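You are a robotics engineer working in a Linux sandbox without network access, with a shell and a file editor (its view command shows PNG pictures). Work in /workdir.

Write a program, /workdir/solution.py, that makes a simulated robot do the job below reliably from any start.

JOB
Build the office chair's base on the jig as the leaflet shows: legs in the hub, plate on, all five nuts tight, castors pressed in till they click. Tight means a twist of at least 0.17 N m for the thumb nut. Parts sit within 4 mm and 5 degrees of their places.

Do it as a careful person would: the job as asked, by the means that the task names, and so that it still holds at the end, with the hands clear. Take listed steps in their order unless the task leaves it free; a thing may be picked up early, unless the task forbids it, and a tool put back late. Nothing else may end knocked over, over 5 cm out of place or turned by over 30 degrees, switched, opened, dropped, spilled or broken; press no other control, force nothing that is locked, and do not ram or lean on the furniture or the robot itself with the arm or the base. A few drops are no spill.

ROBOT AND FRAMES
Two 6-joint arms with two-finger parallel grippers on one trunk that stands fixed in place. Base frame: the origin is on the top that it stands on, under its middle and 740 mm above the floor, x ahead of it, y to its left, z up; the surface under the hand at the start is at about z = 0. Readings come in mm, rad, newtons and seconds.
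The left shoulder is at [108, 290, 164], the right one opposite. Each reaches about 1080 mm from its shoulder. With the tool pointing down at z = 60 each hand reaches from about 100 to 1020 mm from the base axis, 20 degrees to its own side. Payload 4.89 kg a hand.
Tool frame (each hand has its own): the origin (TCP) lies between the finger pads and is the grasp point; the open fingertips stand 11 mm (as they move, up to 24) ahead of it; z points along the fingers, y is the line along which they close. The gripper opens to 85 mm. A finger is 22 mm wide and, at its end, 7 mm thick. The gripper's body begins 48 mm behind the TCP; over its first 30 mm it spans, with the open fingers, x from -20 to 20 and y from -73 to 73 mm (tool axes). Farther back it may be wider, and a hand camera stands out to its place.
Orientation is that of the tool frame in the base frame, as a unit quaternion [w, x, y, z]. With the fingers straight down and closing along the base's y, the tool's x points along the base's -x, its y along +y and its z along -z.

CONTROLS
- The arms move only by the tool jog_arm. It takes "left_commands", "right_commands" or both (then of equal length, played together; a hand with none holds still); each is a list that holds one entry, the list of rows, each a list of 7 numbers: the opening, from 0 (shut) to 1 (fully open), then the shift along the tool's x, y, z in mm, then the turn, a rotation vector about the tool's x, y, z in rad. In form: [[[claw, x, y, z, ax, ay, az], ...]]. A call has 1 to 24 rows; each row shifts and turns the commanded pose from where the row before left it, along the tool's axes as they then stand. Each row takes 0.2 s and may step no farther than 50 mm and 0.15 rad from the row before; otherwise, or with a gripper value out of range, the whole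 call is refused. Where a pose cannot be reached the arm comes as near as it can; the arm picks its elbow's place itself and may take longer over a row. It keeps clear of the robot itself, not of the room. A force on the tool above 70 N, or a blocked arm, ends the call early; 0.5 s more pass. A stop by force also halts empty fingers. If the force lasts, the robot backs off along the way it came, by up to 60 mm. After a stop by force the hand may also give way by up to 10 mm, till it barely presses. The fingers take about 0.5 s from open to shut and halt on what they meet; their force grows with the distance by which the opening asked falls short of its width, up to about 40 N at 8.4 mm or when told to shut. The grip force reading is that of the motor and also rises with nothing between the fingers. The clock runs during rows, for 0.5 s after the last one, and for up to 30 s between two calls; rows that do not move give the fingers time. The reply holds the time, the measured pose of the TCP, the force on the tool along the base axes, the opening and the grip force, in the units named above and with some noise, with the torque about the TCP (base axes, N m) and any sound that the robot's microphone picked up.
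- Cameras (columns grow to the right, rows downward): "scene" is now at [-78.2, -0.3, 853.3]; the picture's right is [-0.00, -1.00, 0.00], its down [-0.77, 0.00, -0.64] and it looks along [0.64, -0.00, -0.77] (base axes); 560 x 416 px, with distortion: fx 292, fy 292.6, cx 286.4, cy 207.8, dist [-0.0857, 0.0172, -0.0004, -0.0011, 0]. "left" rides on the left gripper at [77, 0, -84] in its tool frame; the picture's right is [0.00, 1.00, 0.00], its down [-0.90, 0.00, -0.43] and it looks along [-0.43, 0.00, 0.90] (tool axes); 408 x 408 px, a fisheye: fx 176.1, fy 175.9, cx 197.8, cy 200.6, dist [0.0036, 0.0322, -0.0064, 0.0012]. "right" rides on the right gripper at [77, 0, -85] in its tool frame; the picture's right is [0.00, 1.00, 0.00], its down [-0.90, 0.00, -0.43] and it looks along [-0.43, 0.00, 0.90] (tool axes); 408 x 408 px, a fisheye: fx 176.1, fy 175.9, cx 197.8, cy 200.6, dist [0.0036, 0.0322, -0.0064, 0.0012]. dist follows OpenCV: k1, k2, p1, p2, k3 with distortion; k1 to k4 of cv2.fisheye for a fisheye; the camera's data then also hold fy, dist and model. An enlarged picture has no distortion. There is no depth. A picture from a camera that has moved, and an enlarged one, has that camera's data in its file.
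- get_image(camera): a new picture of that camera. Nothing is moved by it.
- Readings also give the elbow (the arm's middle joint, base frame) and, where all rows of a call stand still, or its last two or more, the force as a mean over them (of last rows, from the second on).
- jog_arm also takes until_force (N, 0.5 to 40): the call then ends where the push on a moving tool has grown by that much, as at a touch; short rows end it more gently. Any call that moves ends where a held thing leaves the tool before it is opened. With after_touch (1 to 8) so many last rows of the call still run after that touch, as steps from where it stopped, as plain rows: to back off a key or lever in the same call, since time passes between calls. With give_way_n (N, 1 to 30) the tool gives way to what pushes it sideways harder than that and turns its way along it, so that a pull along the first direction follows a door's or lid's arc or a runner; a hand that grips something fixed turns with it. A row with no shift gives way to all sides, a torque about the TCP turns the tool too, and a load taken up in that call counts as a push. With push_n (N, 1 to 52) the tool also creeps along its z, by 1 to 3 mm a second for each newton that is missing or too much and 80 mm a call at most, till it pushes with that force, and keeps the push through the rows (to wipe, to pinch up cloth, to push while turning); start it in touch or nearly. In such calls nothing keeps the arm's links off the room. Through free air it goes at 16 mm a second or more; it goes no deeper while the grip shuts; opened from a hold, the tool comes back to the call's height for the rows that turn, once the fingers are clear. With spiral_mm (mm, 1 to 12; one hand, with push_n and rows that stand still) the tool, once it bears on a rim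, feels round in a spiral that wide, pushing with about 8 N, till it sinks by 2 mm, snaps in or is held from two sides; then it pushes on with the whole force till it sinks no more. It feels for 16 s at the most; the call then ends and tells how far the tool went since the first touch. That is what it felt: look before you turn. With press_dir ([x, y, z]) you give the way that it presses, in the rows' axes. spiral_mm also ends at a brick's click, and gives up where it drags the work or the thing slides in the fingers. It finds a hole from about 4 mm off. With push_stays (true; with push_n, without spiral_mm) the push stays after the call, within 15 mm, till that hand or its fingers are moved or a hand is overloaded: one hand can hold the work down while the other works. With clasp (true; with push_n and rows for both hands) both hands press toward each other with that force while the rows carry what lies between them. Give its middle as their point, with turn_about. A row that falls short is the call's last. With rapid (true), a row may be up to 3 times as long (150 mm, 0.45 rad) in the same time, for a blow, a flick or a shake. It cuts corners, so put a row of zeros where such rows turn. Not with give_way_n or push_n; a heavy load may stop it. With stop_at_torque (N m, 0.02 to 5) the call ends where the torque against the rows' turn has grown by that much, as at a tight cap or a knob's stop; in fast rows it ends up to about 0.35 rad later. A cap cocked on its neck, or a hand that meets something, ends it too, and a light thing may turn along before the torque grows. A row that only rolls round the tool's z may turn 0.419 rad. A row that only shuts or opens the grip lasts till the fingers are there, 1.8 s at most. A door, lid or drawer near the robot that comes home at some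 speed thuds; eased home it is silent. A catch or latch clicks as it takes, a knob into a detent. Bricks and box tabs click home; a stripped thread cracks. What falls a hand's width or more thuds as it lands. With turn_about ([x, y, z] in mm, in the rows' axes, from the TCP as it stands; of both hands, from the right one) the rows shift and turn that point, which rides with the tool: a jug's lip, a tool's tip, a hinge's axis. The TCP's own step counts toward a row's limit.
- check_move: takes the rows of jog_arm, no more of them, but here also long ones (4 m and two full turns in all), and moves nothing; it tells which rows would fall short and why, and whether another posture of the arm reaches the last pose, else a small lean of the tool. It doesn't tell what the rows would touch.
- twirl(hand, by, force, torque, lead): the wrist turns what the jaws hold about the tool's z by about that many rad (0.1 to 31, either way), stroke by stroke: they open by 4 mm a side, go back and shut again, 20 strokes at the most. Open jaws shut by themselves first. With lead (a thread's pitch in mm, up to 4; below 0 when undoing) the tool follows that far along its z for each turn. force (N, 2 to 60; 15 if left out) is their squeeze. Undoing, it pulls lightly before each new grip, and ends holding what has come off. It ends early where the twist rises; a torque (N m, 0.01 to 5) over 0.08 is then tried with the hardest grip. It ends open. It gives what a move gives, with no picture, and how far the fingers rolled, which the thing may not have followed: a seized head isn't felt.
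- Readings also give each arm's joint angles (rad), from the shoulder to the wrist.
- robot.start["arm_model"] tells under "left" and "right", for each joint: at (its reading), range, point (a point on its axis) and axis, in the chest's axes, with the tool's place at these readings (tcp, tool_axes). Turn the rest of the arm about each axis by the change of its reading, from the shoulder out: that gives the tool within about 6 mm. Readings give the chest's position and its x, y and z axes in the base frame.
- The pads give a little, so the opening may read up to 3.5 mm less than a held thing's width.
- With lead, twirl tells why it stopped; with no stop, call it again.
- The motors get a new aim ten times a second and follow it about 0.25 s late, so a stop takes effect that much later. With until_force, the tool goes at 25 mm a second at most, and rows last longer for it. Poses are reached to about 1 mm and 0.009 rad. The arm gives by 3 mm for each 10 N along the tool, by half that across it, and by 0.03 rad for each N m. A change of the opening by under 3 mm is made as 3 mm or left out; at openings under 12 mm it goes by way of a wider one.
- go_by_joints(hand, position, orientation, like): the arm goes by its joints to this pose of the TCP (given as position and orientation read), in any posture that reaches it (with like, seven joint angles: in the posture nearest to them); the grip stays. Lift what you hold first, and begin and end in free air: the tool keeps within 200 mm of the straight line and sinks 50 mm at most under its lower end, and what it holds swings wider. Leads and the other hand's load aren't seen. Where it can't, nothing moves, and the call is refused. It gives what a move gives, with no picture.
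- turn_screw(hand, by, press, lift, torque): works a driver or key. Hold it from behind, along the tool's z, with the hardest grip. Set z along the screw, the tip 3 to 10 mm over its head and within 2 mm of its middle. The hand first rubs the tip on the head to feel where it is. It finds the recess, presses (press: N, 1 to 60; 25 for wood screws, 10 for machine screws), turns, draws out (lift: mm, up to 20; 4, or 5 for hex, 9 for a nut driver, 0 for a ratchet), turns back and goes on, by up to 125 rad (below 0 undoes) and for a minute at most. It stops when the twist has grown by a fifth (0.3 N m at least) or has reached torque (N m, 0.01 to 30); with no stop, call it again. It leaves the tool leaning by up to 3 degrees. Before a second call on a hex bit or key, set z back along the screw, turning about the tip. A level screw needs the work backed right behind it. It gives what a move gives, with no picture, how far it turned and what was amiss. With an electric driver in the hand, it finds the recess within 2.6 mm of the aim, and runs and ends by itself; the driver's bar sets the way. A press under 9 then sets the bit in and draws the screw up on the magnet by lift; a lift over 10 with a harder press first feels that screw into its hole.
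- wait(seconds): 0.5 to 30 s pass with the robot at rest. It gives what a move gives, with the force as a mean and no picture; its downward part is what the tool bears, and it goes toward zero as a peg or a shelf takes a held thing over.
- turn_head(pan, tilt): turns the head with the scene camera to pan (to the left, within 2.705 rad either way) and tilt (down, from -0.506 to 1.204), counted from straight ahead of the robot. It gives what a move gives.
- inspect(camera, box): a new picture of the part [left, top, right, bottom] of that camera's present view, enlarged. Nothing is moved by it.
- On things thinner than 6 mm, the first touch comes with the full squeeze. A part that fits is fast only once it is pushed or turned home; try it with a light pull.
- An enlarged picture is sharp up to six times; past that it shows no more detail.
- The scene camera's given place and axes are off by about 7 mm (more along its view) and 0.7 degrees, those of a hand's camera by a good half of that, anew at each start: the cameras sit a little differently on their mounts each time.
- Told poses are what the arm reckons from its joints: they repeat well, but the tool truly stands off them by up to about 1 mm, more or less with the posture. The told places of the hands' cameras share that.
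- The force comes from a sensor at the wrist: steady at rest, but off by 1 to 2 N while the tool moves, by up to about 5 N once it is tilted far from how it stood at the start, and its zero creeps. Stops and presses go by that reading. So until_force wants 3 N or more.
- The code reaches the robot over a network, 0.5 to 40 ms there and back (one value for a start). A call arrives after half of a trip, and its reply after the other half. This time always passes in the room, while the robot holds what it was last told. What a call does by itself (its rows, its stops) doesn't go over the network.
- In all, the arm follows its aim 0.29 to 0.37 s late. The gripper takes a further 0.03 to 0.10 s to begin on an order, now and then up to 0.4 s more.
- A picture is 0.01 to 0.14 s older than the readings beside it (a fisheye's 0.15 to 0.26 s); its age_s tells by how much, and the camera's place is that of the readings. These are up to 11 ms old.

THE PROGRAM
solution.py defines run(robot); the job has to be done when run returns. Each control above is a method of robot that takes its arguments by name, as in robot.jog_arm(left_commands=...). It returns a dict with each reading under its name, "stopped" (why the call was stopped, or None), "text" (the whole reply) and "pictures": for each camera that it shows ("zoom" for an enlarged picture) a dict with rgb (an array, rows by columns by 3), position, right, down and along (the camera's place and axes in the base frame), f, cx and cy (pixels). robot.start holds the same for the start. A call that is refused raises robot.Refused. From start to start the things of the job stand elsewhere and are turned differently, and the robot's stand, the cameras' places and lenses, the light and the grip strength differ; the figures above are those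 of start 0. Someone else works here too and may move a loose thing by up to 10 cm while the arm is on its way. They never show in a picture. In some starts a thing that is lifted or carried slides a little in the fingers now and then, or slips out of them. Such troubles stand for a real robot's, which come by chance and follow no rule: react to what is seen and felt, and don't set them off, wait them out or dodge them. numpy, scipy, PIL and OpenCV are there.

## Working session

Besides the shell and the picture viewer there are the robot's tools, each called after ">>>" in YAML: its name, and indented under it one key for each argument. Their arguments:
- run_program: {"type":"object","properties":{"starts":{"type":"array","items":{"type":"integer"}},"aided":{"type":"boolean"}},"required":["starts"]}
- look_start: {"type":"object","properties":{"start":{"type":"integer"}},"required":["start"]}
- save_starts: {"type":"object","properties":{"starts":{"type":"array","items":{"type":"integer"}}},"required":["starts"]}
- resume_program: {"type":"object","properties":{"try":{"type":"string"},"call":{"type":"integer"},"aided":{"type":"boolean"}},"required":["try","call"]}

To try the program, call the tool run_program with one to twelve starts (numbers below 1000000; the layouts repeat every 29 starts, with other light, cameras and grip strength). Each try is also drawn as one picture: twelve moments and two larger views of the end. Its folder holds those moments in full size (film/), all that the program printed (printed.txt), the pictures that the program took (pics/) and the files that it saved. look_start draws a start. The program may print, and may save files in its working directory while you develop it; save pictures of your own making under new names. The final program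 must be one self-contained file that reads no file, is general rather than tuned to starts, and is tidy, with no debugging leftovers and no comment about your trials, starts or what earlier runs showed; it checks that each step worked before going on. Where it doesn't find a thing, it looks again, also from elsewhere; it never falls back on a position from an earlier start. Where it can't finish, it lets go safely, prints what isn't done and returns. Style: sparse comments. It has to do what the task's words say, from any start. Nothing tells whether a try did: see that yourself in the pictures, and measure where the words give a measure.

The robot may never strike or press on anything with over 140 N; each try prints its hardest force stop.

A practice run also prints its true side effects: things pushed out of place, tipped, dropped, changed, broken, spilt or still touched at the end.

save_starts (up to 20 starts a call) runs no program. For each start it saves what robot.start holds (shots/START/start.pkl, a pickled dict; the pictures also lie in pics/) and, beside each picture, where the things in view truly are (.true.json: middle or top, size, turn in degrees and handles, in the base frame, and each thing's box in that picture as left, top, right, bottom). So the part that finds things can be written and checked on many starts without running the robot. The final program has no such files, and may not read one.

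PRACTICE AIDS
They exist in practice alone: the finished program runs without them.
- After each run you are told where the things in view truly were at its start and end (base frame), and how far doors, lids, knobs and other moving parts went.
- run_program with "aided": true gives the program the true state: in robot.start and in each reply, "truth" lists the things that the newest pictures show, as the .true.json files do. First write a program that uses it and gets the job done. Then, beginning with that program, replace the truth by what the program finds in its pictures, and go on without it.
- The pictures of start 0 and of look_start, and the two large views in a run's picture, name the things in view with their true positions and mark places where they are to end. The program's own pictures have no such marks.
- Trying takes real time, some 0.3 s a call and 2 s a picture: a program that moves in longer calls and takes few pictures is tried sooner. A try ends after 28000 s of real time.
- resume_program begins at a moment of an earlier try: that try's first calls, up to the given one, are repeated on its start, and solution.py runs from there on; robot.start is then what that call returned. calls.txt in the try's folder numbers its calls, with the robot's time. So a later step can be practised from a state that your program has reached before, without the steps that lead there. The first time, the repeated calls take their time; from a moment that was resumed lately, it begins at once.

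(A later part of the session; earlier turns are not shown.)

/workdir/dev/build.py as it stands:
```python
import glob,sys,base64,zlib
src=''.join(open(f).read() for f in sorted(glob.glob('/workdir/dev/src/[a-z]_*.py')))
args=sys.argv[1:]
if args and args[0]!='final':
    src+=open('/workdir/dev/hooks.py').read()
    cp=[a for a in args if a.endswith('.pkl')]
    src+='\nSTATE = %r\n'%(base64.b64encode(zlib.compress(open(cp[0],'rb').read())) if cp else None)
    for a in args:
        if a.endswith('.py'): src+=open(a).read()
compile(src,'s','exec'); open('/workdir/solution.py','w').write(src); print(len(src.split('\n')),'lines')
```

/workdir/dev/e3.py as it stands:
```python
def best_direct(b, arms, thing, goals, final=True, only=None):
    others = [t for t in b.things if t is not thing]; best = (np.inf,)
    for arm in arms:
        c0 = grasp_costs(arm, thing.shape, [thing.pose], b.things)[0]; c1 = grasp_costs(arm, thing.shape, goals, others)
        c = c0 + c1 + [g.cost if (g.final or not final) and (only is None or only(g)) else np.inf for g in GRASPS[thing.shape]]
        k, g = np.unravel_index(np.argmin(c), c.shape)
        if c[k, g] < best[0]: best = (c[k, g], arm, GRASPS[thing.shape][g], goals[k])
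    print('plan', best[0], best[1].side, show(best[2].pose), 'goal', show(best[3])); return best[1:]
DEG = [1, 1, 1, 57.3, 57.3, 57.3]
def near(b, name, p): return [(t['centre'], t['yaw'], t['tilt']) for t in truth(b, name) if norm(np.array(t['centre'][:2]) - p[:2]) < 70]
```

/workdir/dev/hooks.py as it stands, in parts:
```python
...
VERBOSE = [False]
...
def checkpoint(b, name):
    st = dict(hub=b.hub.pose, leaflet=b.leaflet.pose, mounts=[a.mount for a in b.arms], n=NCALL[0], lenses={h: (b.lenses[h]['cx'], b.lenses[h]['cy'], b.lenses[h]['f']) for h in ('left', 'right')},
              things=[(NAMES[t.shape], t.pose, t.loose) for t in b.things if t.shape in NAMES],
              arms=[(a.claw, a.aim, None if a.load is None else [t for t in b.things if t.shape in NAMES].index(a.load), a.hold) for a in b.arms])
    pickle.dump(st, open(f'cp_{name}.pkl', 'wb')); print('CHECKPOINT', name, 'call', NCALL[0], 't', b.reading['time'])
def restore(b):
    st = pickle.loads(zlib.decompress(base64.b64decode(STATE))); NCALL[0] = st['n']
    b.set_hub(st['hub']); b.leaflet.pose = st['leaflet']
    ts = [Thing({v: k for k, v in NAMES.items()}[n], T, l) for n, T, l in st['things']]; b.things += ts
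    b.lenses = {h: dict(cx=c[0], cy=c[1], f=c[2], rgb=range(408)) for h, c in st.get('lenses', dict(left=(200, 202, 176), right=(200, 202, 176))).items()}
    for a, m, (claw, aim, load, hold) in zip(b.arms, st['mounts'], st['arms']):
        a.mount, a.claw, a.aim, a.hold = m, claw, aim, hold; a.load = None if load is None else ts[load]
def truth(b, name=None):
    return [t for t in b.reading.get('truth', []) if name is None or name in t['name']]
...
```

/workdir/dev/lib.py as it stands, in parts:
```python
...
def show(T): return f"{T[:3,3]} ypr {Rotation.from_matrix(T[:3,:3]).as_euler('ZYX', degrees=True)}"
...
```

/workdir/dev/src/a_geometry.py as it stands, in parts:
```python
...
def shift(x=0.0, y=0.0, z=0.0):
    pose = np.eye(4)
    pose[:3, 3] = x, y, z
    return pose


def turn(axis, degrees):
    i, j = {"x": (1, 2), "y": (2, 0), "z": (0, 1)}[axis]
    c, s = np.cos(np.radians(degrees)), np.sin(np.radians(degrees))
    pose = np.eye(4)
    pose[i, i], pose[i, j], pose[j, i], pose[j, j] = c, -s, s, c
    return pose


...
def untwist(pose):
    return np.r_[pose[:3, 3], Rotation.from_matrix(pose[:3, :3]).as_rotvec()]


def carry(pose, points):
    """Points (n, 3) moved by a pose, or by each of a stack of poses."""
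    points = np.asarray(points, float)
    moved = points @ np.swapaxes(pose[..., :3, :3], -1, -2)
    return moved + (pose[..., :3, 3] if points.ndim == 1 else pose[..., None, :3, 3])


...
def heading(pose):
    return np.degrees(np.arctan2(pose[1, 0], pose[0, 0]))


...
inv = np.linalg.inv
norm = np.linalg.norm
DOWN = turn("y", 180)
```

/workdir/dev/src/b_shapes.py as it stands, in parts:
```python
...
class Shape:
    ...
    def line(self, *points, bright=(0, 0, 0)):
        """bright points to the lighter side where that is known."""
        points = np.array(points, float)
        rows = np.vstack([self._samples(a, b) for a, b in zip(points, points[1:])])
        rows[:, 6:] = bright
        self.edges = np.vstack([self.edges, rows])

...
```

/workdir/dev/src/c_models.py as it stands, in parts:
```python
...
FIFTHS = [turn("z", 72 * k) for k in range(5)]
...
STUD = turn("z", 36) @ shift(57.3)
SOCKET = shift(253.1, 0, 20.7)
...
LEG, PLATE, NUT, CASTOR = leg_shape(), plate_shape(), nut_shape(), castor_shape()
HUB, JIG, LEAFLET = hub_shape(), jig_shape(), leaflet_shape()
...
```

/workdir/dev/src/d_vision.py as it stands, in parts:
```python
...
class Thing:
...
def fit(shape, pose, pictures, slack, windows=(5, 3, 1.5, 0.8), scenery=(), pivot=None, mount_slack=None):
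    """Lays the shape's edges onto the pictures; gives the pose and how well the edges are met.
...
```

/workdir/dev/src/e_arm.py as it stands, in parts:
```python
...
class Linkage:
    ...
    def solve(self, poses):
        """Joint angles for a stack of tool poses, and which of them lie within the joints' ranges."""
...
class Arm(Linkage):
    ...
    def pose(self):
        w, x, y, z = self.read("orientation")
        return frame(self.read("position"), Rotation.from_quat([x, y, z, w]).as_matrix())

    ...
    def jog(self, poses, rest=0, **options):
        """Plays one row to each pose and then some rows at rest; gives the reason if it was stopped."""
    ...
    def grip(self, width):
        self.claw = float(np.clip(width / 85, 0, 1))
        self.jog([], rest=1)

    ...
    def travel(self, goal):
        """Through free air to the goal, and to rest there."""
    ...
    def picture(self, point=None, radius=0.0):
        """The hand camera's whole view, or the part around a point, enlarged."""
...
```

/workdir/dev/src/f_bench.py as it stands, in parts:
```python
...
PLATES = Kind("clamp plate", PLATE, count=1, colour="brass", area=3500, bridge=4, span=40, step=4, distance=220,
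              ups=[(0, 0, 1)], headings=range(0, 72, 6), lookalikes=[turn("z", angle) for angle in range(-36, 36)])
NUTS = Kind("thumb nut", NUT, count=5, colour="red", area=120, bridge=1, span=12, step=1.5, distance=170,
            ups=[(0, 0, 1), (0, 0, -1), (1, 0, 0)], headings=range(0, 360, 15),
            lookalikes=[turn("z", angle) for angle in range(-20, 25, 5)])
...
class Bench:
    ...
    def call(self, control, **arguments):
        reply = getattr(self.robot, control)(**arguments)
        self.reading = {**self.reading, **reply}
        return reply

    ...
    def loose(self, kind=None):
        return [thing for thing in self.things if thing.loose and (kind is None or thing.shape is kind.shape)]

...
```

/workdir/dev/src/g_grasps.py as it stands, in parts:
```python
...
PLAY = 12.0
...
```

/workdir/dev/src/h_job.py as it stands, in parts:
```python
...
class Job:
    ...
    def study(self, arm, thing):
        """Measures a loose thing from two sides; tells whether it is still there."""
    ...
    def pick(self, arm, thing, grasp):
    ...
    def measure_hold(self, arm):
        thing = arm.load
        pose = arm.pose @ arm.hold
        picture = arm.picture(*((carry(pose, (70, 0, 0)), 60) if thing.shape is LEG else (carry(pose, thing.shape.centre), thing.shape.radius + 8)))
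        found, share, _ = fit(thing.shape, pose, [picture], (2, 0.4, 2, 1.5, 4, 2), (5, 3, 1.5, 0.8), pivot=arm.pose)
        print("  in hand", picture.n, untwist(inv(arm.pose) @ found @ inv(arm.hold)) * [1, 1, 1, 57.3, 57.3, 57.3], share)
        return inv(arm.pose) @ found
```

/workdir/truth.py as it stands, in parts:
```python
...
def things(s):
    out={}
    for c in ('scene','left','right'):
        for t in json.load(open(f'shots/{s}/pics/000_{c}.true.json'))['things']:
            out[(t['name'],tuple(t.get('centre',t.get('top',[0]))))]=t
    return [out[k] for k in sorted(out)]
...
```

```bash
cd /workdir/dev; cat > e6.py <<'EOF'
def run(robot):
    j = Job(robot); b = j.bench; restore(b); arm = b.left
    thing = b.loose(PLATES)[0]
    print(j.study(arm, thing))
    arm, grasp, goal = best_direct(b, [arm], thing, [b.hub.pose @ f for f in FIFTHS])
    VERBOSE[0] = True
    j.pick(arm, thing, grasp); j.measure_hold(arm); print(near(b, 'plate', arm.pose[:3, 3]))
    arm.travel(shift(z=30) @ goal @ inv(arm.hold))
    arm.hold = j.measure_hold(arm); thing.pose = arm.pose @ arm.hold
    print(near(b, 'plate', goal[:3, 3]), 'expected', carry(arm.pose @ arm.hold, PLATE.centre))
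    pic = arm.picture(b.hub.pose[:3, 3], 90)
    hub, share, _ = fit(HUB, b.hub.pose, [pic], (1.5, 1.5, .1, .05, .05, .3), (3, 1.5, .8), [thing], b.hub.pose); print('hub', pic.n, show(inv(b.hub.pose) @ hub), share)
    checkpoint(b, 'over')
    arm.line(shift(z=14) @ goal @ inv(arm.hold), rest=2)
    arm.picture(b.hub.pose[:3, 3], 90)
    for z in (11, 8, 5, 2, -1, -3):
        s = arm.line(shift(z=z) @ goal @ inv(arm.hold), stride=1.5, rest=2, until_force=5)
        print('   depth', untwist(inv(goal) @ arm.pose @ arm.hold) * DEG)
        if s: break
    arm.picture(b.hub.pose[:3, 3], 90)
    checkpoint(b, 'in')
    arm.jog([], rest=4, push_n=10, spiral_mm=3, press_dir=list(arm.pose[:3, :3].T @ [0, 0, -1]))
    print('   depth', untwist(inv(goal) @ arm.pose @ arm.hold) * DEG)
    arm.picture(b.hub.pose[:3, 3], 90); print(near(b, 'plate', goal[:3, 3]))
    arm.grip(grasp.width + PLAY); arm.load = None; thing.pose = goal; thing.loose = False
    arm.line(arm.aim @ shift(z=-60)); VERBOSE[0] = False
    pic = arm.picture(b.hub.pose[:3, 3], 90); print(near(b, 'plate', goal[:3, 3]))
    f = fit(PLATE, goal, [pic], (2, 2, 4, 2, 2, 2)); print(show(inv(goal) @ f.pose), f.share)
    checkpoint(b, 'done')
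EOF
python3 build.py e3.py e6.py ../runs/011_start0/cp_two.pkl
```

```text
1161 lines
```

>>> resume_program:
  try: "011_start0"
  call: 112
  aided: true

```text
start 0: the program ran to its end; ended at 248 s after 28 calls; force stops 0; side effects: none; picture: runs/014_start0/film.png
truly, at the start (base frame, mm): base leg middle [790.0, -306.0, 17.0], turned 90.0 degrees; base leg middle [710.0, -306.0, 17.0], turned 90.0 degrees; base leg middle [630.0, -306.0, 17.0], turned 90.0 degrees; base leg middle [550.0, -306.0, 17.0], turned 90.0 degrees; base leg middle [470.0, -306.0, 17.0], turned 90.0 degrees; clamp plate middle [833.0, 612.0, 9.0], turned 4.0 degrees; twin-wheel castor middle [876.0, 476.0, 24.0], turned -68.0 degrees; thumb nut middle [632.0, 356.0, 11.0], turned -167.0 degrees; twin-wheel castor middle [308.0, 387.0, 24.0], turned -107.0 degrees; thumb nut middle [466.0, 577.0, 11.0], turned -141.0 degrees; twin-wheel castor middle [802.0, 313.0, 24.0], turned 127.0 degrees; thumb nut middle [502.0, 526.0, 11.0], turned -102.0 degrees; twin-wheel castor middle [681.0, 544.0, 24.0], turned -8.0 degrees; thumb nut middle [691.0, 346.0, 11.0], turned 41.0 degrees; twin-wheel castor middle [557.0, 368.0, 24.0], turned -153.0 degrees; thumb nut middle [446.0, 341.0, 11.0], turned -142.0 degrees
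truly, at the end (base frame, mm): base leg middle [790.0, -306.0, 17.0], turned 90.0 degrees; base leg middle [710.0, -306.0, 17.0], turned 90.0 degrees; base leg middle [630.0, -306.0, 17.0], turned 90.0 degrees; base leg middle [540.0, 5.0, 51.0], turned -144.0 degrees; base leg middle [713.0, -53.0, 51.0], turned -72.0 degrees; clamp plate middle [665.0, 96.0, 71.0], turned -54.0 degrees; twin-wheel castor middle [876.0, 476.0, 24.0], turned -68.0 degrees; thumb nut middle [632.0, 356.0, 11.0], turned -167.0 degrees; twin-wheel castor middle [308.0, 387.0, 24.0], turned -107.0 degrees; thumb nut middle [466.0, 577.0, 11.0], turned -141.0 degrees; twin-wheel castor middle [802.0, 313.0, 24.0], turned 127.0 degrees; thumb nut middle [502.0, 526.0, 11.0], turned -102.0 degrees; twin-wheel castor middle [681.0, 544.0, 24.0], turned -8.0 degrees; thumb nut middle [691.0, 346.0, 11.0], turned 41.0 degrees; twin-wheel castor middle [557.0, 368.0, 24.0], turned -153.0 degrees; thumb nut middle [446.0, 341.0, 11.0], turned -142.0 degrees
.4, 0.3] T=[0.07, -0.01, 0.01] w=68.5 g=0.0 []
  #123 t=223.5 jog_arm {'until_force': 8} p=[833.3, 612.0, 26.3] F=[-0.1, -0.1, 0.5] T=[0.0, -0.02, 0.01] w=68.5 g=0.0 []
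  #124 t=225.2 jog_arm {} p=[833.1, 611.9, 26.4] F=[-0.5, -0.8, 0.1] T=[0.14, -0.14, -0.01] w=53.1 g=39.4 []
  gripped 53.1 56 [-0.03 -1.47 -0.53  0.   -0.    0.  ]
  #125 t=226.9 jog_arm {} p=[832.5, 612.0, 91.2] F=[0.1, -0.1, -4.5] T=[0.0, 0.0, 0.0] w=53.1 g=40.0 []
  in hand 126 [ 0.66  0.66 -0.11 -0.36  0.22  0.2 ] 0.8610467910766602
[([833.0, 612.0, 74.0], 4.0, 0)]
  #127 t=233.5 jog_arm {} p=[734.6, 325.1, 257.1] F=[0.1, 0.0, -3.7] T=[-0.01, 0.02, -0.01] w=53.1 g=39.7 []
  #128 t=236.6 jog_arm {} p=[665.7, 95.9, 115.6] F=[0.5, -0.1, -3.6] T=[0.02, 0.06, -0.01] w=53.1 g=39.6 []
  in hand 129 [ 1.23  0.61  0.15 -0.13  0.16 -0.06] 0.9397106766700745
[([666.0, 96.0, 98.0], -54.0, 0)] expected [664.41  95.23  99.88]
hub 130 [-0.59  0.22 -0.  ] ypr [ 0.2 -0.   0. ] 0.8716185092926025
CHECKPOINT over call 130 t 236.6
  #131 t=237.9 jog_arm {} p=[667.1, 96.6, 100.0] F=[-0.4, -0.3, -3.5] T=[0.04, -0.08, 0.01] w=53.1 g=39.9 []
  #133 t=239.6 jog_arm {'until_force': 5} p=[667.0, 96.6, 97.3] F=[0.2, 0.4, -1.6] T=[0.08, 0.08, 0.02] w=53.1 g=39.5 []
   depth [ 1.19  1.14 11.07  0.11 -0.11  0.13]
  #134 t=240.9 jog_arm {'until_force': 5} p=[667.0, 96.6, 97.1] F=[-0.2, -0.3, -0.4] T=[0.17, 0.15, 0.01] w=53.1 g=39.9 ["stopped in row 4 (left hand): the force on the tool changed by as much as was asked; the commanded pose now lies on the row's line, as far along as the tool got"]
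   depth [ 1.19  1.14 10.87  0.11 -0.11  0.13]
CHECKPOINT in call 135 t 240.9
  #136 t=245.5 jog_arm {'push_n': 10, 'spiral_mm': 3, 'press_dir': [np.float64(0.005341112881713232), np.float64(0.0027275043335348156), np.float64(0.9999820164549437)]} p=[665.0, 95.7, 87.7] F=[0.2, -0.5, -2.4] T=[0.04, -0.13, -0.01] w=53.1 g=39.6 ['the left tool went since the first touch: [-1.9, -0.8, -9.5]', 'stopped in row 4 (left hand): it sank and bears again, or is held from two sides; the commanded pose is now the measured one']
   depth [-0.94  0.18  1.48 -0.05  0.2   0.02]
[([665.0, 96.0, 71.0], -54.0, 0)]
  #138 t=246.6 jog_arm {} p=[665.0, 95.7, 87.6] F=[0.0, -0.5, 0.2] T=[0.06, -0.03, 0.0] w=68.0 g=0.0 []
  #139 t=247.9 jog_arm {} p=[664.7, 95.7, 147.8] F=[0.0, -0.8, -0.3] T=[0.11, -0.02, 0.0] w=68.0 g=0.1 []
[([665.0, 96.0, 71.0], -54.0, 0)]
[-0.52  0.43  2.73] ypr [-0.04 -0.19  0.36] 0.8940936326980591
CHECKPOINT done call 140 t 247.9
```

```bash
cd /workdir; cat runs/014_start0/printed.txt | cut -c1-330
```

```text
  recognise clamp plate pic [117, 119] at [835.17 613.05   6.64] -> [831.73 611.23  10.24] [831.69 611.26   1.74] ypr [58.33  0.03  0.33] 0.96 221 0.9s
True
plan 2.177495902421548 left [-0.   -0.   24.07] ypr [-126.    0. -180.] goal [664.64  94.86  62.  ] ypr [0.04 0.   0.  ]
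  #120 t=220.1 jog_arm {} p=[833.2, 611.8, 86.3] F=[-0.1, -0.1, 0.3] T=[0.01, -0.04, 0.01] w=68.5 g=0.1 []
  last look 121 [ 0.11  0.1   0.06 -0.   -0.    0.  ] 0.9034016728401184
  #122 t=221.2 jog_arm {} p=[832.5, 612.0, 61.3] F=[0.1, -0.4, 0.3] T=[0.07, -0.01, 0.01] w=68.5 g=0.0 []
  #123 t=223.5 jog_arm {'until_force': 8} p=[833.3, 612.0, 26.3] F=[-0.1, -0.1, 0.5] T=[0.0, -0.02, 0.01] w=68.5 g=0.0 []
  #124 t=225.2 jog_arm {} p=[833.1, 611.9, 26.4] F=[-0.5, -0.8, 0.1] T=[0.14, -0.14, -0.01] w=53.1 g=39.4 []
  gripped 53.1 56 [-0.03 -1.47 -0.53  0.   -0.    0.  ]
  #125 t=226.9 jog_arm {} p=[832.5, 612.0, 91.2] F=[0.1, -0.1, -4.5] T=[0.0, 0.0, 0.0] w=53.1 g=40.0 []
  in hand 126 [ 0.66  0.66 -0.11 -0.36  0.22  0.2 ] 0.8610467910766602
[([833.0, 612.0, 74.0], 4.0, 0)]
  #127 t=233.5 jog_arm {} p=[734.6, 325.1, 257.1] F=[0.1, 0.0, -3.7] T=[-0.01, 0.02, -0.01] w=53.1 g=39.7 []
  #128 t=236.6 jog_arm {} p=[665.7, 95.9, 115.6] F=[0.5, -0.1, -3.6] T=[0.02, 0.06, -0.01] w=53.1 g=39.6 []
  in hand 129 [ 1.23  0.61  0.15 -0.13  0.16 -0.06] 0.9397106766700745
[([666.0, 96.0, 98.0], -54.0, 0)] expected [664.41  95.23  99.88]
hub 130 [-0.59  0.22 -0.  ] ypr [ 0.2 -0.   0. ] 0.8716185092926025
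CHECKPOINT over call 130 t 236.6
  #131 t=237.9 jog_arm {} p=[667.1, 96.6, 100.0] F=[-0.4, -0.3, -3.5] T=[0.04, -0.08, 0.01] w=53.1 g=39.9 []
  #133 t=239.6 jog_arm {'until_force': 5} p=[667.0, 96.6, 97.3] F=[0.2, 0.4, -1.6] T=[0.08, 0.08, 0.02] w=53.1 g=39.5 []
   depth [ 1.19  1.14 11.07  0.11 -0.11  0.13]
  #134 t=240.9 jog_arm {'until_force': 5} p=[667.0, 96.6, 97.1] F=[-0.2, -0.3, -0.4] T=[0.17, 0.15, 0.01] w=53.1 g=39.9 ["stopped in row 4 (left hand): the force on the tool changed by as much as was asked; the commanded pose now lies on the row's line, as far along as the tool got"]
   depth [ 1.19  1.14 10.87  0.11 -0.11  0.13]
CHECKPOINT in call 135 t 240.9
  #136 t=245.5 jog_arm {'push_n': 10, 'spiral_mm': 3, 'press_dir': [np.float64(0.005341112881713232), np.float64(0.0027275043335348156), np.float64(0.9999820164549437)]} p=[665.0, 95.7, 87.7] F=[0.2, -0.5, -2.4] T=[0.04, -0.13, -0.01] w=53.1 g=39.6 ['the left tool went since the first touch: [-1.9, -0.8, -9.5]', 'stopped in row 
   depth [-0.94  0.18  1.48 -0.05  0.2   0.02]
[([665.0, 96.0, 71.0], -54.0, 0)]
  #138 t=246.6 jog_arm {} p=[665.0, 95.7, 87.6] F=[0.0, -0.5, 0.2] T=[0.06, -0.03, 0.0] w=68.0 g=0.0 []
  #139 t=247.9 jog_arm {} p=[664.7, 95.7, 147.8] F=[0.0, -0.8, -0.3] T=[0.11, -0.02, 0.0] w=68.0 g=0.1 []
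[([665.0, 96.0, 71.0], -54.0, 0)]
[-0.52  0.43  2.73] ypr [-0.04 -0.19  0.36] 0.8940936326980591
CHECKPOINT done call 140 t 247.9
```

```bash
cd /workdir/dev; cat >> e3.py <<'EOF'
def settle(arm, goal):
    for i in range(4):
        arm.aim = arm.pose
        e = untwist(inv(goal) @ arm.pose) * DEG; print('    settle', e)
        if norm(e[:3]) < .3 and norm(e[3:]) < .15: break
        arm.line(goal, rest=2)
    arm.aim = arm.pose
EOF
cat > e7.py <<'EOF'
def run(robot):
    j = Job(robot); b = j.bench; restore(b); arm = b.left
    thing = min(b.loose(NUTS), key=lambda t: norm(t.centre - (502, 526, 11)))
    print(j.study(arm, thing))
    seat = b.hub.pose @ FIFTHS[1] @ STUD @ shift(z=2)
    arm, grasp, goal = best_direct(b, [arm], thing, [seat @ turn('z', a) for a in range(0, 360, 15)])
    VERBOSE[0] = True
    j.pick(arm, thing, grasp); j.measure_hold(arm); print(near(b, 'nut', arm.pose[:3, 3]))
    arm.travel(shift(z=25) @ goal @ inv(arm.hold))
    h = j.measure_hold(arm); thing.pose = arm.pose @ arm.hold
    print(near(b, 'nut', goal[:3, 3]), 'expected', carry(arm.pose @ arm.hold, NUT.centre))
    pic = arm.picture(b.hub.pose[:3, 3], 90)
    plate = [t for t in b.things if t.shape is PLATE][0]
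    f = fit(PLATE, plate.pose, [pic], (1.5, 1.5, .1, .05, .05, .3), (3, 1.5, .8), [thing], b.hub.pose); print('plate', pic.n, show(inv(plate.pose) @ f.pose), f.share)
    settle(arm, shift(z=13) @ goal @ inv(arm.hold))
    checkpoint(b, 'over')
    arm.picture(goal[:3, 3], 30)
    for z in (9, 7, 5, 3, 1):
        s = arm.line(shift(z=z) @ goal @ inv(arm.hold), stride=1.5, rest=2, until_force=4)
        print('   depth', untwist(inv(goal) @ arm.pose @ arm.hold) * DEG)
        if s: break
    arm.picture(goal[:3, 3], 30); print(near(b, 'nut', goal[:3, 3]))
    checkpoint(b, 'in')
    for i in range(4):
        r = b.call('twirl', hand='left', by=20, lead=1.0, torque=0.25)
        print(r['text'][-700:] if i == 0 else '')
        print('   depth', untwist(inv(goal) @ arm.pose @ arm.hold) * DEG)
        arm.picture(goal[:3, 3], 30); print(near(b, 'nut', goal[:3, 3]))
        if r['stopped']: break
    checkpoint(b, 'done')
EOF
python3 build.py e3.py e7.py ../runs/014_start0/cp_done.pkl
```

```text
1169 lines
```

>>> resume_program:
  try: "014_start0"
  call: 140
  aided: true

```text
start 0: the program ran to its end; ended at 423 s after 29 calls; force stops 0; side effects: none; picture: runs/015_start0/film.png
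truly, at the start (base frame, mm): base leg middle [790.0, -306.0, 17.0], turned 90.0 degrees; base leg middle [710.0, -306.0, 17.0], turned 90.0 degrees; base leg middle [630.0, -306.0, 17.0], turned 90.0 degrees; base leg middle [550.0, -306.0, 17.0], turned 90.0 degrees; base leg middle [470.0, -306.0, 17.0], turned 90.0 degrees; clamp plate middle [833.0, 612.0, 9.0], turned 4.0 degrees; twin-wheel castor middle [876.0, 476.0, 24.0], turned -68.0 degrees; thumb nut middle [632.0, 356.0, 11.0], turned -167.0 degrees; twin-wheel castor middle [308.0, 387.0, 24.0], turned -107.0 degrees; thumb nut middle [466.0, 577.0, 11.0], turned -141.0 degrees; twin-wheel castor middle [802.0, 313.0, 24.0], turned 127.0 degrees; thumb nut middle [502.0, 526.0, 11.0], turned -102.0 degrees; twin-wheel castor middle [681.0, 544.0, 24.0], turned -8.0 degrees; thumb nut middle [691.0, 346.0, 11.0], turned 41.0 degrees; twin-wheel castor middle [557.0, 368.0, 24.0], turned -153.0 degrees; thumb nut middle [446.0, 341.0, 11.0], turned -142.0 degrees
truly, at the end (base frame, mm): base leg middle [790.0, -306.0, 17.0], turned 90.0 degrees; base leg middle [710.0, -306.0, 17.0], turned 90.0 degrees; base leg middle [630.0, -306.0, 17.0], turned 90.0 degrees; base leg middle [540.0, 5.0, 51.0], turned -144.0 degrees; base leg middle [713.0, -53.0, 51.0], turned -72.0 degrees; clamp plate middle [665.0, 96.0, 71.0], turned -54.0 degrees; twin-wheel castor middle [876.0, 476.0, 24.0], turned -68.0 degrees; thumb nut middle [632.0, 356.0, 11.0], turned -167.0 degrees; twin-wheel castor middle [308.0, 387.0, 24.0], turned -107.0 degrees; thumb nut middle [466.0, 577.0, 11.0], turned -141.0 degrees; twin-wheel castor middle [802.0, 313.0, 24.0], turned 127.0 degrees; thumb nut middle [647.0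, 149.0, 76.0], turned -21.0 degrees; twin-wheel castor middle [681.0, 544.0, 24.0], turned -8.0 degrees; thumb nut middle [691.0, 346.0, 11.0], turned 41.0 degrees; twin-wheel castor middle [557.0, 368.0, 24.0], turned -153.0 degrees; thumb nut middle [446.0, 341.0, 11.0], turned -142.0 degrees
58 t=273.7 jog_arm {} p=[646.2, 150.0, 108.6] F=[0.6, -0.5, 0.4] T=[0.08, 0.06, 0.02] w=24.4 g=39.7 []
    settle [ 0.39 -0.87  0.17 -0.07  0.09  0.08]
  #159 t=275.0 jog_arm {} p=[647.5, 149.0, 109.1] F=[0.2, -0.1, 0.3] T=[0.02, 0.03, 0.01] w=24.4 g=39.5 []
CHECKPOINT over call 159 t 275.0
  #161 t=276.7 jog_arm {'until_force': 4} p=[647.1, 148.9, 105.1] F=[0.4, -0.8, 0.1] T=[0.05, 0.04, 0.03] w=24.4 g=40.2 []
   depth [-0.2   0.36  9.33 -0.16  0.04 -0.08]
  #162 t=277.8 jog_arm {'until_force': 4} p=[647.3, 149.1, 103.9] F=[0.3, 0.1, 0.6] T=[-0.03, 0.02, 0.02] w=24.4 g=39.7 ["stopped in row 3 (left hand): the force on the tool changed by as much as was asked; the commanded pose now lies on the row's line, as far along as the tool got"]
   depth [-0.41  0.17  8.13 -0.16  0.04 -0.08]
[([647.0, 149.0, 81.0], 160.0, 0)]
CHECKPOINT in call 163 t 277.8
  #164 t=337.4 twirl {'hand': 'left', 'by': 20, 'lead': 1.0, 'torque': 0.25} p=[647.1, 149.0, 100.5] F=[0.2, -0.2, 0.1] T=[0.02, -0.01, 0.01] w=35.9 g=0.0 ['fingers rolled: 16.581', 'strokes: 6']
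.29, 0.16]
left_ft_torque: [0.02, -0.01, 0.01]
left_gripper_width: 35.9
left_grasp_force: 0.0
left_joint angles: [0.22, 0.475, 0.0, 1.63, 2.107, 1.56, -2.555]
left_elbow: [247.9, 371.0, 541.9]
right_position: [406.4, -302.4, 387.7]
right_orientation: [-0.001, 0.023, 1.0, -0.002]
right_ft_force: [0.0, 0.1, 0.5]
right_mean force: [0.2, 0.09, 0.35]
right_ft_torque: [-0.02, -0.01, 0.0]
right_gripper_width: 85.3
right_grasp_force: 0.0
right_joint angles: [-0.045, -0.349, 0.0, 1.749, 1.398, 1.574, 0.0]
right_elbow: [-85.1, -405.9, 563.1]
chest position: [0.1, 0.0, 163.8]
chest axes: [[1.0, 0.0, 0.0], [0.0, 1.0, 0.0], [0.0, 0.0, 1.0]]
head pan, tilt: [-0.003, 0.88]
fingers rolled: 16.581
strokes: 6
   depth [ -0.17   0.67   4.73   0.56   0.22 -49.57]
[([647.0, 149.0, 78.0], -69.0, 0)]
  #166 t=398.9 twirl {'hand': 'left', 'by': 20, 'lead': 1.0, 'torque': 0.25} p=[647.5, 149.0, 98.7] F=[0.2, 0.0, 0.3] T=[0.01, 0.01, 0.01] w=35.9 g=0.0 ['fingers rolled: 15.708', 'strokes: 6']

   depth [ -0.35   0.53   2.93   0.45  -0.27 -49.23]
[([647.0, 149.0, 76.0], 111.0, 0)]
  #168 t=423.1 twirl {'hand': 'left', 'by': 20, 'lead': 1.0, 'torque': 0.25} p=[647.4, 148.5, 98.2] F=[0.3, 0.2, 0.2] T=[-0.05, 0.04, 0.01] w=35.9 g=0.1 ['fingers rolled: 2.234', 'strokes: 3', 'stopped: the twist at the wrist rose to the torque asked for']

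   depth [-0.46  1.1   2.43  0.39 -0.17 46.94]
[([647.0, 149.0, 76.0], -21.0, 0)]
CHECKPOINT done call 169 t 423.1
```

```bash
cd /workdir; cat runs/015_start0/printed.txt | cut -c1-600
```

```text
  recognise thumb nut pic [143, 145] at [500.44 524.93  11.4 ] -> [500.08 525.2   11.56] [499.54 525.48   1.08] ypr [-79.21   2.03  -2.62] 0.61 16 0.7s
True
plan 1.788667885014844 left [-0.   -0.   31.77] ypr [-112.5    0.  -180. ] goal [646.89 149.34  64.  ] ypr [-176.96    0.      0.  ]
  #146 t=258.3 jog_arm {} p=[504.9, 523.1, 92.7] F=[0.8, -0.1, -0.2] T=[0.02, 0.1, 0.02] w=35.3 g=0.1 []
  last look 147 [-0.42  0.6   0.22  0.    0.   -0.  ] 0.7271277904510498
  #148 t=259.4 jog_arm {} p=[503.3, 524.3, 68.2] F=[0.2, 0.0, 0.4] T=[0.01, -0.02, 0.03] w=35.3 g=0.1 []
  #149 t=261.7 jog_arm {'until_force': 8} p=[502.2, 525.2, 33.2] F=[0.6, -0.2, 0.3] T=[0.04, 0.08, 0.01] w=35.3 g=0.1 []
  #150 t=262.8 jog_arm {} p=[502.2, 525.2, 33.2] F=[0.2, -0.2, 0.4] T=[0.02, 0.03, 0.01] w=24.4 g=39.5 []
  gripped 24.4 23 [-0.5   0.18 -0.22 -0.   -0.    0.  ]
  #151 t=264.5 jog_arm {} p=[502.1, 525.4, 98.1] F=[0.4, -0.2, -0.3] T=[0.01, 0.04, -0.01] w=24.4 g=39.8 []
  in hand 152 [ 1.41 -0.22 -0.    0.02 -3.21  0.84] 0.8151037096977234
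[([466.0, 577.0, 11.0], -141.0, 0), ([502.0, 526.0, 75.0], -102.0, 0)]
  #153 t=269.8 jog_arm {} p=[647.3, 149.6, 121.4] F=[-0.2, -0.2, 0.2] T=[0.03, -0.05, -0.01] w=24.4 g=40.0 []
  in hand 154 [ 1.59 -0.45 -0.41  0.15 -5.79 -0.68] 0.7967129945755005
[([647.0, 149.0, 99.0], 160.0, 3)] expected [647.33 149.62 100.13]
plate 155 [-0.3   0.11  0.02] ypr [ 0.04 -0.    0.  ] 0.39463314414024353
    settle [  0.38   0.3  -12.63  -0.07   0.09   0.08]
  #156 t=271.1 jog_arm {} p=[646.5, 149.5, 108.6] F=[0.0, 0.0, 0.6] T=[-0.01, -0.04, 0.03] w=24.4 g=39.7 []
    settle [ 0.02 -0.43  0.17 -0.07  0.09  0.08]
  #157 t=272.4 jog_arm {} p=[647.3, 148.9, 108.6] F=[-0.2, 0.0, 0.3] T=[0.0, -0.04, 0.03] w=24.4 g=39.7 []
    settle [-0.28  0.53  0.17 -0.07  0.09  0.08]
  #158 t=273.7 jog_arm {} p=[646.2, 150.0, 108.6] F=[0.6, -0.5, 0.4] T=[0.08, 0.06, 0.02] w=24.4 g=39.7 []
    settle [ 0.39 -0.87  0.17 -0.07  0.09  0.08]
  #159 t=275.0 jog_arm {} p=[647.5, 149.0, 109.1] F=[0.2, -0.1, 0.3] T=[0.02, 0.03, 0.01] w=24.4 g=39.5 []
CHECKPOINT over call 159 t 275.0
  #161 t=276.7 jog_arm {'until_force': 4} p=[647.1, 148.9, 105.1] F=[0.4, -0.8, 0.1] T=[0.05, 0.04, 0.03] w=24.4 g=40.2 []
   depth [-0.2   0.36  9.33 -0.16  0.04 -0.08]
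  #162 t=277.8 jog_arm {'until_force': 4} p=[647.3, 149.1, 103.9] F=[0.3, 0.1, 0.6] T=[-0.03, 0.02, 0.02] w=24.4 g=39.7 ["stopped in row 3 (left hand): the force on the tool changed by as much as was asked; the commanded pose now lies on the row's line, as far along as the tool got"]
   depth [-0.41  0.17  8.13 -0.16  0.04 -0.08]
[([647.0, 149.0, 81.0], 160.0, 0)]
CHECKPOINT in call 163 t 277.8
  #164 t=337.4 twirl {'hand': 'left', 'by': 20, 'lead': 1.0, 'torque': 0.25} p=[647.1, 149.0, 100.5] F=[0.2, -0.2, 0.1] T=[0.02, -0.01, 0.01] w=35.9 g=0.0 ['fingers rolled: 16.581', 'strokes: 6']
.29, 0.16]
left_ft_torque: [0.02, -0.01, 0.01]
left_gripper_width: 35.9
left_grasp_force: 0.0
left_joint angles: [0.22, 0.475, 0.0, 1.63, 2.107, 1.56, -2.555]
left_elbow: [247.9, 371.0, 541.9]
right_position: [406.4, -302.4, 387.7]
right_orientation: [-0.001, 0.023, 1.0, -0.002]
right_ft_force: [0.0, 0.1, 0.5]
right_mean force: [0.2, 0.09, 0.35]
right_ft_torque: [-0.02, -0.01, 0.0]
right_gripper_width: 85.3
right_grasp_force: 0.0
right_joint angles: [-0.045, -0.349, 0.0, 1.749, 1.398, 1.574, 0.0]
right_elbow: [-85.1, -405.9, 563.1]
chest position: [0.1, 0.0, 163.8]
chest axes: [[1.0, 0.0, 0.0], [0.0, 1.0, 0.0], [0.0, 0.0, 1.0]]
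head pan, tilt: [-0.003, 0.88]
fingers rolled: 16.581
strokes: 6
   depth [ -0.17   0.67   4.73   0.56   0.22 -49.57]
[([647.0, 149.0, 78.0], -69.0, 0)]
  #166 t=398.9 twirl {'hand': 'left', 'by': 20, 'lead': 1.0, 'torque': 0.25} p=[647.5, 149.0, 98.7] F=[0.2, 0.0, 0.3] T=[0.01, 0.01, 0.01] w=35.9 g=0.0 ['fingers rolled: 15.708', 'strokes: 6']

   depth [ -0.35   0.53   2.93   0.45  -0.27 -49.23]
[([647.0, 149.0, 76.0], 111.0, 0)]
  #168 t=423.1 twirl {'hand': 'left', 'by': 20, 'lead': 1.0, 'torque': 0.25} p=[647.4, 148.5, 98.2] F=[0.3, 0.2, 0.2] T=[-0.05, 0.04, 0.01] w=35.9 g=0.1 ['fingers rolled: 2.234', 'strokes: 3', 'stopped: the twist at the wrist rose to the torque asked for']

   depth [-0.46  1.1   2.43  0.39 -0.17 46.94]
[([647.0, 149.0, 76.0], -21.0, 0)]
CHECKPOINT done call 169 t 423.1
```

```bash
cd /workdir/dev; cat > e8.py <<'EOF'
def run(robot):
    j = Job(robot); b = j.bench; restore(b); arm = b.left
    seat = b.hub.pose @ FIFTHS[3] @ SOCKET
    goal = seat @ turn('z', -53.96 - heading(seat))
    thing = Thing(CASTOR, shift(z=10) @ goal, True); b.things.append(thing)
    VERBOSE[0] = True
    for a in (90, -90):
        tool = goal @ shift(21, 0, 60 + 25) @ turn('z', a) @ DOWN
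        q, ok = arm.solve(tool[None])
        if ok[0] and abs(q[0, 5]) < 2.7: best = tool
    arm.claw = 0
    arm.travel(shift(z=40) @ best)
    settle(arm, shift(z=18) @ best)
    arm.line(shift(z=-5) @ best, stride=2, rest=1, until_force=8)
    print('   depth', untwist(inv(goal) @ arm.pose)[:3]); print(truth(b, 'castor')[:1])
    for n in (15, 25, 32, 38, 44, 48, 52):
        arm.jog([], rest=8, push_n=n); print('   depth', untwist(inv(goal) @ arm.pose)[:3], near(b, 'castor', goal[:3, 3]))
    arm.line(shift(z=60) @ arm.aim)
    arm.picture(); print(near(b, 'castor', goal[:3, 3]))
EOF
python3 build.py e3.py e8.py ../runs/012_start0/cp_done.pkl
```

```text
1158 lines
```

>>> resume_program:
  try: "012_start0"
  call: 152
  aided: true

```text
start 0: the program ran to its end; ended at 292 s after 15 calls; force stops 0; side effects: none; picture: runs/016_start0/film.png
truly, at the start (base frame, mm): base leg middle [790.0, -306.0, 17.0], turned 90.0 degrees; base leg middle [710.0, -306.0, 17.0], turned 90.0 degrees; base leg middle [630.0, -306.0, 17.0], turned 90.0 degrees; base leg middle [550.0, -306.0, 17.0], turned 90.0 degrees; base leg middle [470.0, -306.0, 17.0], turned 90.0 degrees; clamp plate middle [833.0, 612.0, 9.0], turned 4.0 degrees; twin-wheel castor middle [876.0, 476.0, 24.0], turned -68.0 degrees; thumb nut middle [632.0, 356.0, 11.0], turned -167.0 degrees; twin-wheel castor middle [308.0, 387.0, 24.0], turned -107.0 degrees; thumb nut middle [466.0, 577.0, 11.0], turned -141.0 degrees; twin-wheel castor middle [802.0, 313.0, 24.0], turned 127.0 degrees; thumb nut middle [502.0, 526.0, 11.0], turned -102.0 degrees; twin-wheel castor middle [681.0, 544.0, 24.0], turned -8.0 degrees; thumb nut middle [691.0, 346.0, 11.0], turned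 41.0 degrees; twin-wheel castor middle [557.0, 368.0, 24.0], turned -153.0 degrees; thumb nut middle [446.0, 341.0, 11.0], turned -142.0 degrees
truly, at the end (base frame, mm): base leg middle [790.0, -306.0, 17.0], turned 90.0 degrees; base leg middle [710.0, -306.0, 17.0], turned 90.0 degrees; base leg middle [630.0, -306.0, 17.0], turned 90.0 degrees; base leg middle [540.0, 5.0, 51.0], turned -144.0 degrees; base leg middle [713.0, -53.0, 51.0], turned -72.0 degrees; thumb nut middle [632.0, 356.0, 11.0], turned -167.0 degrees; twin-wheel castor middle [308.0, 387.0, 24.0], turned -107.0 degrees; thumb nut middle [466.0, 577.0, 11.0], turned -141.0 degrees; twin-wheel castor middle [802.0, 313.0, 24.0], turned 127.0 degrees; thumb nut middle [502.0, 526.0, 11.0], turned -102.0 degrees; twin-wheel castor middle [474.0, -71.0, 110.0], turned -53.0 degrees; thumb nut middle [691.0, 346.0, 11.0], turned 41.0 degrees; twin-wheel castor middle [557.0, 368.0, 24.0], turned -153.0 degrees; thumb nut middle [446.0, 341.0, 11.0], turned -142.0 degrees; leaflet middle [300.0, 73.0, 133.0], turned 85.0 degrees
07   0.02 -22.2    0.04  -0.11   0.15]
  #154 t=268.9 jog_arm {} p=[472.6, -71.1, 185.3] F=[0.1, 0.0, 0.5] T=[-0.02, 0.0, 0.0] w=0.0 g=31.8 []
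    settle [ 0.17  0.2   0.4   0.04 -0.11  0.15]
  #155 t=270.1 jog_arm {} p=[472.5, -71.2, 185.3] F=[0.1, -0.2, 0.4] T=[0.02, 0.0, 0.02] w=0.0 g=32.2 []
    settle [ 0.03  0.22  0.4  -0.32  0.26 -0.32]
  #156 t=271.4 jog_arm {} p=[472.6, -71.3, 186.7] F=[-0.1, -0.3, 0.3] T=[0.03, -0.03, 0.03] w=0.0 g=32.4 []
    settle [ 0.06  0.36 -1.    0.44  0.14  0.15]
  #157 t=272.7 jog_arm {} p=[471.5, -69.9, 185.6] F=[0.5, -0.1, 0.1] T=[0.01, 0.05, 0.02] w=0.0 g=32.0 []
  #158 t=275.0 jog_arm {'until_force': 8} p=[472.8, -71.2, 176.7] F=[0.0, -0.1, 1.8] T=[0.08, -0.05, 0.03] w=0.0 g=32.1 ["stopped in row 9 (left hand): the force on the tool changed by as much as was asked; the commanded pose now lies on the row's line, as far along as the tool got"]
   depth [21.4   0.28 94.  ]
[{'name': 'twin-wheel castor', 'centre': [876.0, 476.0, 24.0], 'size': [57.0, 48.0, 82.0], 'yaw': -68.0, 'tilt': 90, 'foot_top_z': [0.0, 48.0]}]
  #159 t=277.2 jog_arm {'push_n': 15} p=[473.2, -71.2, 176.4] F=[1.1, 0.8, 13.3] T=[0.13, -0.11, 0.01] w=0.0 g=32.2 []
   depth [21.63  0.6  93.7 ] [([473.0, -70.0, 111.0], -53.0, 5)]
  #160 t=279.5 jog_arm {'push_n': 25} p=[473.4, -71.2, 176.3] F=[-1.4, 3.4, 26.4] T=[0.09, -0.08, 0.02] w=0.0 g=32.1 []
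   depth [21.75  0.76 93.6 ] [([474.0, -70.0, 111.0], -53.0, 5)]
  #161 t=281.8 jog_arm {'push_n': 32} p=[473.5, -71.4, 176.1] F=[-1.7, 4.2, 30.3] T=[0.1, -0.02, 0.01] w=0.0 g=29.2 []
   depth [21.97  0.72 93.4 ] [([474.0, -71.0, 111.0], -53.0, 5)]
  #162 t=284.1 jog_arm {'push_n': 38} p=[473.5, -71.4, 176.0] F=[-0.5, 1.9, 36.3] T=[0.06, -0.07, 0.0] w=0.0 g=29.7 []
   depth [21.97  0.72 93.3 ] [([474.0, -71.0, 111.0], -53.0, 5)]
  #163 t=286.3 jog_arm {'push_n': 44} p=[473.9, -71.6, 175.7] F=[-2.0, 3.6, 45.1] T=[0.04, -0.03, 0.01] w=0.0 g=30.2 []
   depth [22.37  0.93 93.  ] [([474.0, -71.0, 111.0], -53.0, 5)]
  #164 t=288.6 jog_arm {'push_n': 48} p=[474.1, -71.7, 175.5] F=[-2.9, 4.0, 49.4] T=[0.08, -0.02, 0.02] w=0.0 g=29.3 []
   depth [22.57  1.03 92.8 ] [([474.0, -71.0, 111.0], -53.0, 5)]
  #165 t=290.9 jog_arm {'push_n': 52} p=[474.3, -71.8, 175.3] F=[-2.9, 4.3, 51.4] T=[0.06, 0.02, 0.02] w=0.0 g=29.7 []
   depth [22.77  1.14 92.6 ] [([474.0, -71.0, 111.0], -53.0, 5)]
  #166 t=292.3 jog_arm {} p=[473.1, -71.3, 211.6] F=[0.2, -0.3, -0.4] T=[0.04, 0.0, 0.0] w=0.0 g=31.5 []
[([474.0, -71.0, 110.0], -53.0, 4)]
```

```bash
cd /workdir; cat runs/016_start0/printed.txt | cut -c1-400
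```

```text
  #153 t=267.4 jog_arm {} p=[472.3, -71.1, 207.9] F=[-0.3, -0.7, 0.0] T=[0.1, -0.07, -0.01] w=0.0 g=32.1 []
    settle [ -0.07   0.02 -22.2    0.04  -0.11   0.15]
  #154 t=268.9 jog_arm {} p=[472.6, -71.1, 185.3] F=[0.1, 0.0, 0.5] T=[-0.02, 0.0, 0.0] w=0.0 g=31.8 []
    settle [ 0.17  0.2   0.4   0.04 -0.11  0.15]
  #155 t=270.1 jog_arm {} p=[472.5, -71.2, 185.3] F=[0.1, -0.2, 0.4] T=[0.02, 0.0, 0.02] w=0.0 g=32.2 []
    settle [ 0.03  0.22  0.4  -0.32  0.26 -0.32]
  #156 t=271.4 jog_arm {} p=[472.6, -71.3, 186.7] F=[-0.1, -0.3, 0.3] T=[0.03, -0.03, 0.03] w=0.0 g=32.4 []
    settle [ 0.06  0.36 -1.    0.44  0.14  0.15]
  #157 t=272.7 jog_arm {} p=[471.5, -69.9, 185.6] F=[0.5, -0.1, 0.1] T=[0.01, 0.05, 0.02] w=0.0 g=32.0 []
  #158 t=275.0 jog_arm {'until_force': 8} p=[472.8, -71.2, 176.7] F=[0.0, -0.1, 1.8] T=[0.08, -0.05, 0.03] w=0.0 g=32.1 ["stopped in row 9 (left hand): the force on the tool changed by as much as was asked; the commanded pose now lies on the row's line, as far along as the tool got"]
   depth [21.4   0.28 94.  ]
[{'name': 'twin-wheel castor', 'centre': [876.0, 476.0, 24.0], 'size': [57.0, 48.0, 82.0], 'yaw': -68.0, 'tilt': 90, 'foot_top_z': [0.0, 48.0]}]
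  #159 t=277.2 jog_arm {'push_n': 15} p=[473.2, -71.2, 176.4] F=[1.1, 0.8, 13.3] T=[0.13, -0.11, 0.01] w=0.0 g=32.2 []
   depth [21.63  0.6  93.7 ] [([473.0, -70.0, 111.0], -53.0, 5)]
  #160 t=279.5 jog_arm {'push_n': 25} p=[473.4, -71.2, 176.3] F=[-1.4, 3.4, 26.4] T=[0.09, -0.08, 0.02] w=0.0 g=32.1 []
   depth [21.75  0.76 93.6 ] [([474.0, -70.0, 111.0], -53.0, 5)]
  #161 t=281.8 jog_arm {'push_n': 32} p=[473.5, -71.4, 176.1] F=[-1.7, 4.2, 30.3] T=[0.1, -0.02, 0.01] w=0.0 g=29.2 []
   depth [21.97  0.72 93.4 ] [([474.0, -71.0, 111.0], -53.0, 5)]
  #162 t=284.1 jog_arm {'push_n': 38} p=[473.5, -71.4, 176.0] F=[-0.5, 1.9, 36.3] T=[0.06, -0.07, 0.0] w=0.0 g=29.7 []
   depth [21.97  0.72 93.3 ] [([474.0, -71.0, 111.0], -53.0, 5)]
  #163 t=286.3 jog_arm {'push_n': 44} p=[473.9, -71.6, 175.7] F=[-2.0, 3.6, 45.1] T=[0.04, -0.03, 0.01] w=0.0 g=30.2 []
   depth [22.37  0.93 93.  ] [([474.0, -71.0, 111.0], -53.0, 5)]
  #164 t=288.6 jog_arm {'push_n': 48} p=[474.1, -71.7, 175.5] F=[-2.9, 4.0, 49.4] T=[0.08, -0.02, 0.02] w=0.0 g=29.3 []
   depth [22.57  1.03 92.8 ] [([474.0, -71.0, 111.0], -53.0, 5)]
  #165 t=290.9 jog_arm {'push_n': 52} p=[474.3, -71.8, 175.3] F=[-2.9, 4.3, 51.4] T=[0.06, 0.02, 0.02] w=0.0 g=29.7 []
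   depth [22.77  1.14 92.6 ] [([474.0, -71.0, 111.0], -53.0, 5)]
  #166 t=292.3 jog_arm {} p=[473.1, -71.3, 211.6] F=[0.2, -0.3, -0.4] T=[0.04, 0.0, 0.0] w=0.0 g=31.5 []
[([474.0, -71.0, 110.0], -53.0, 4)]
```

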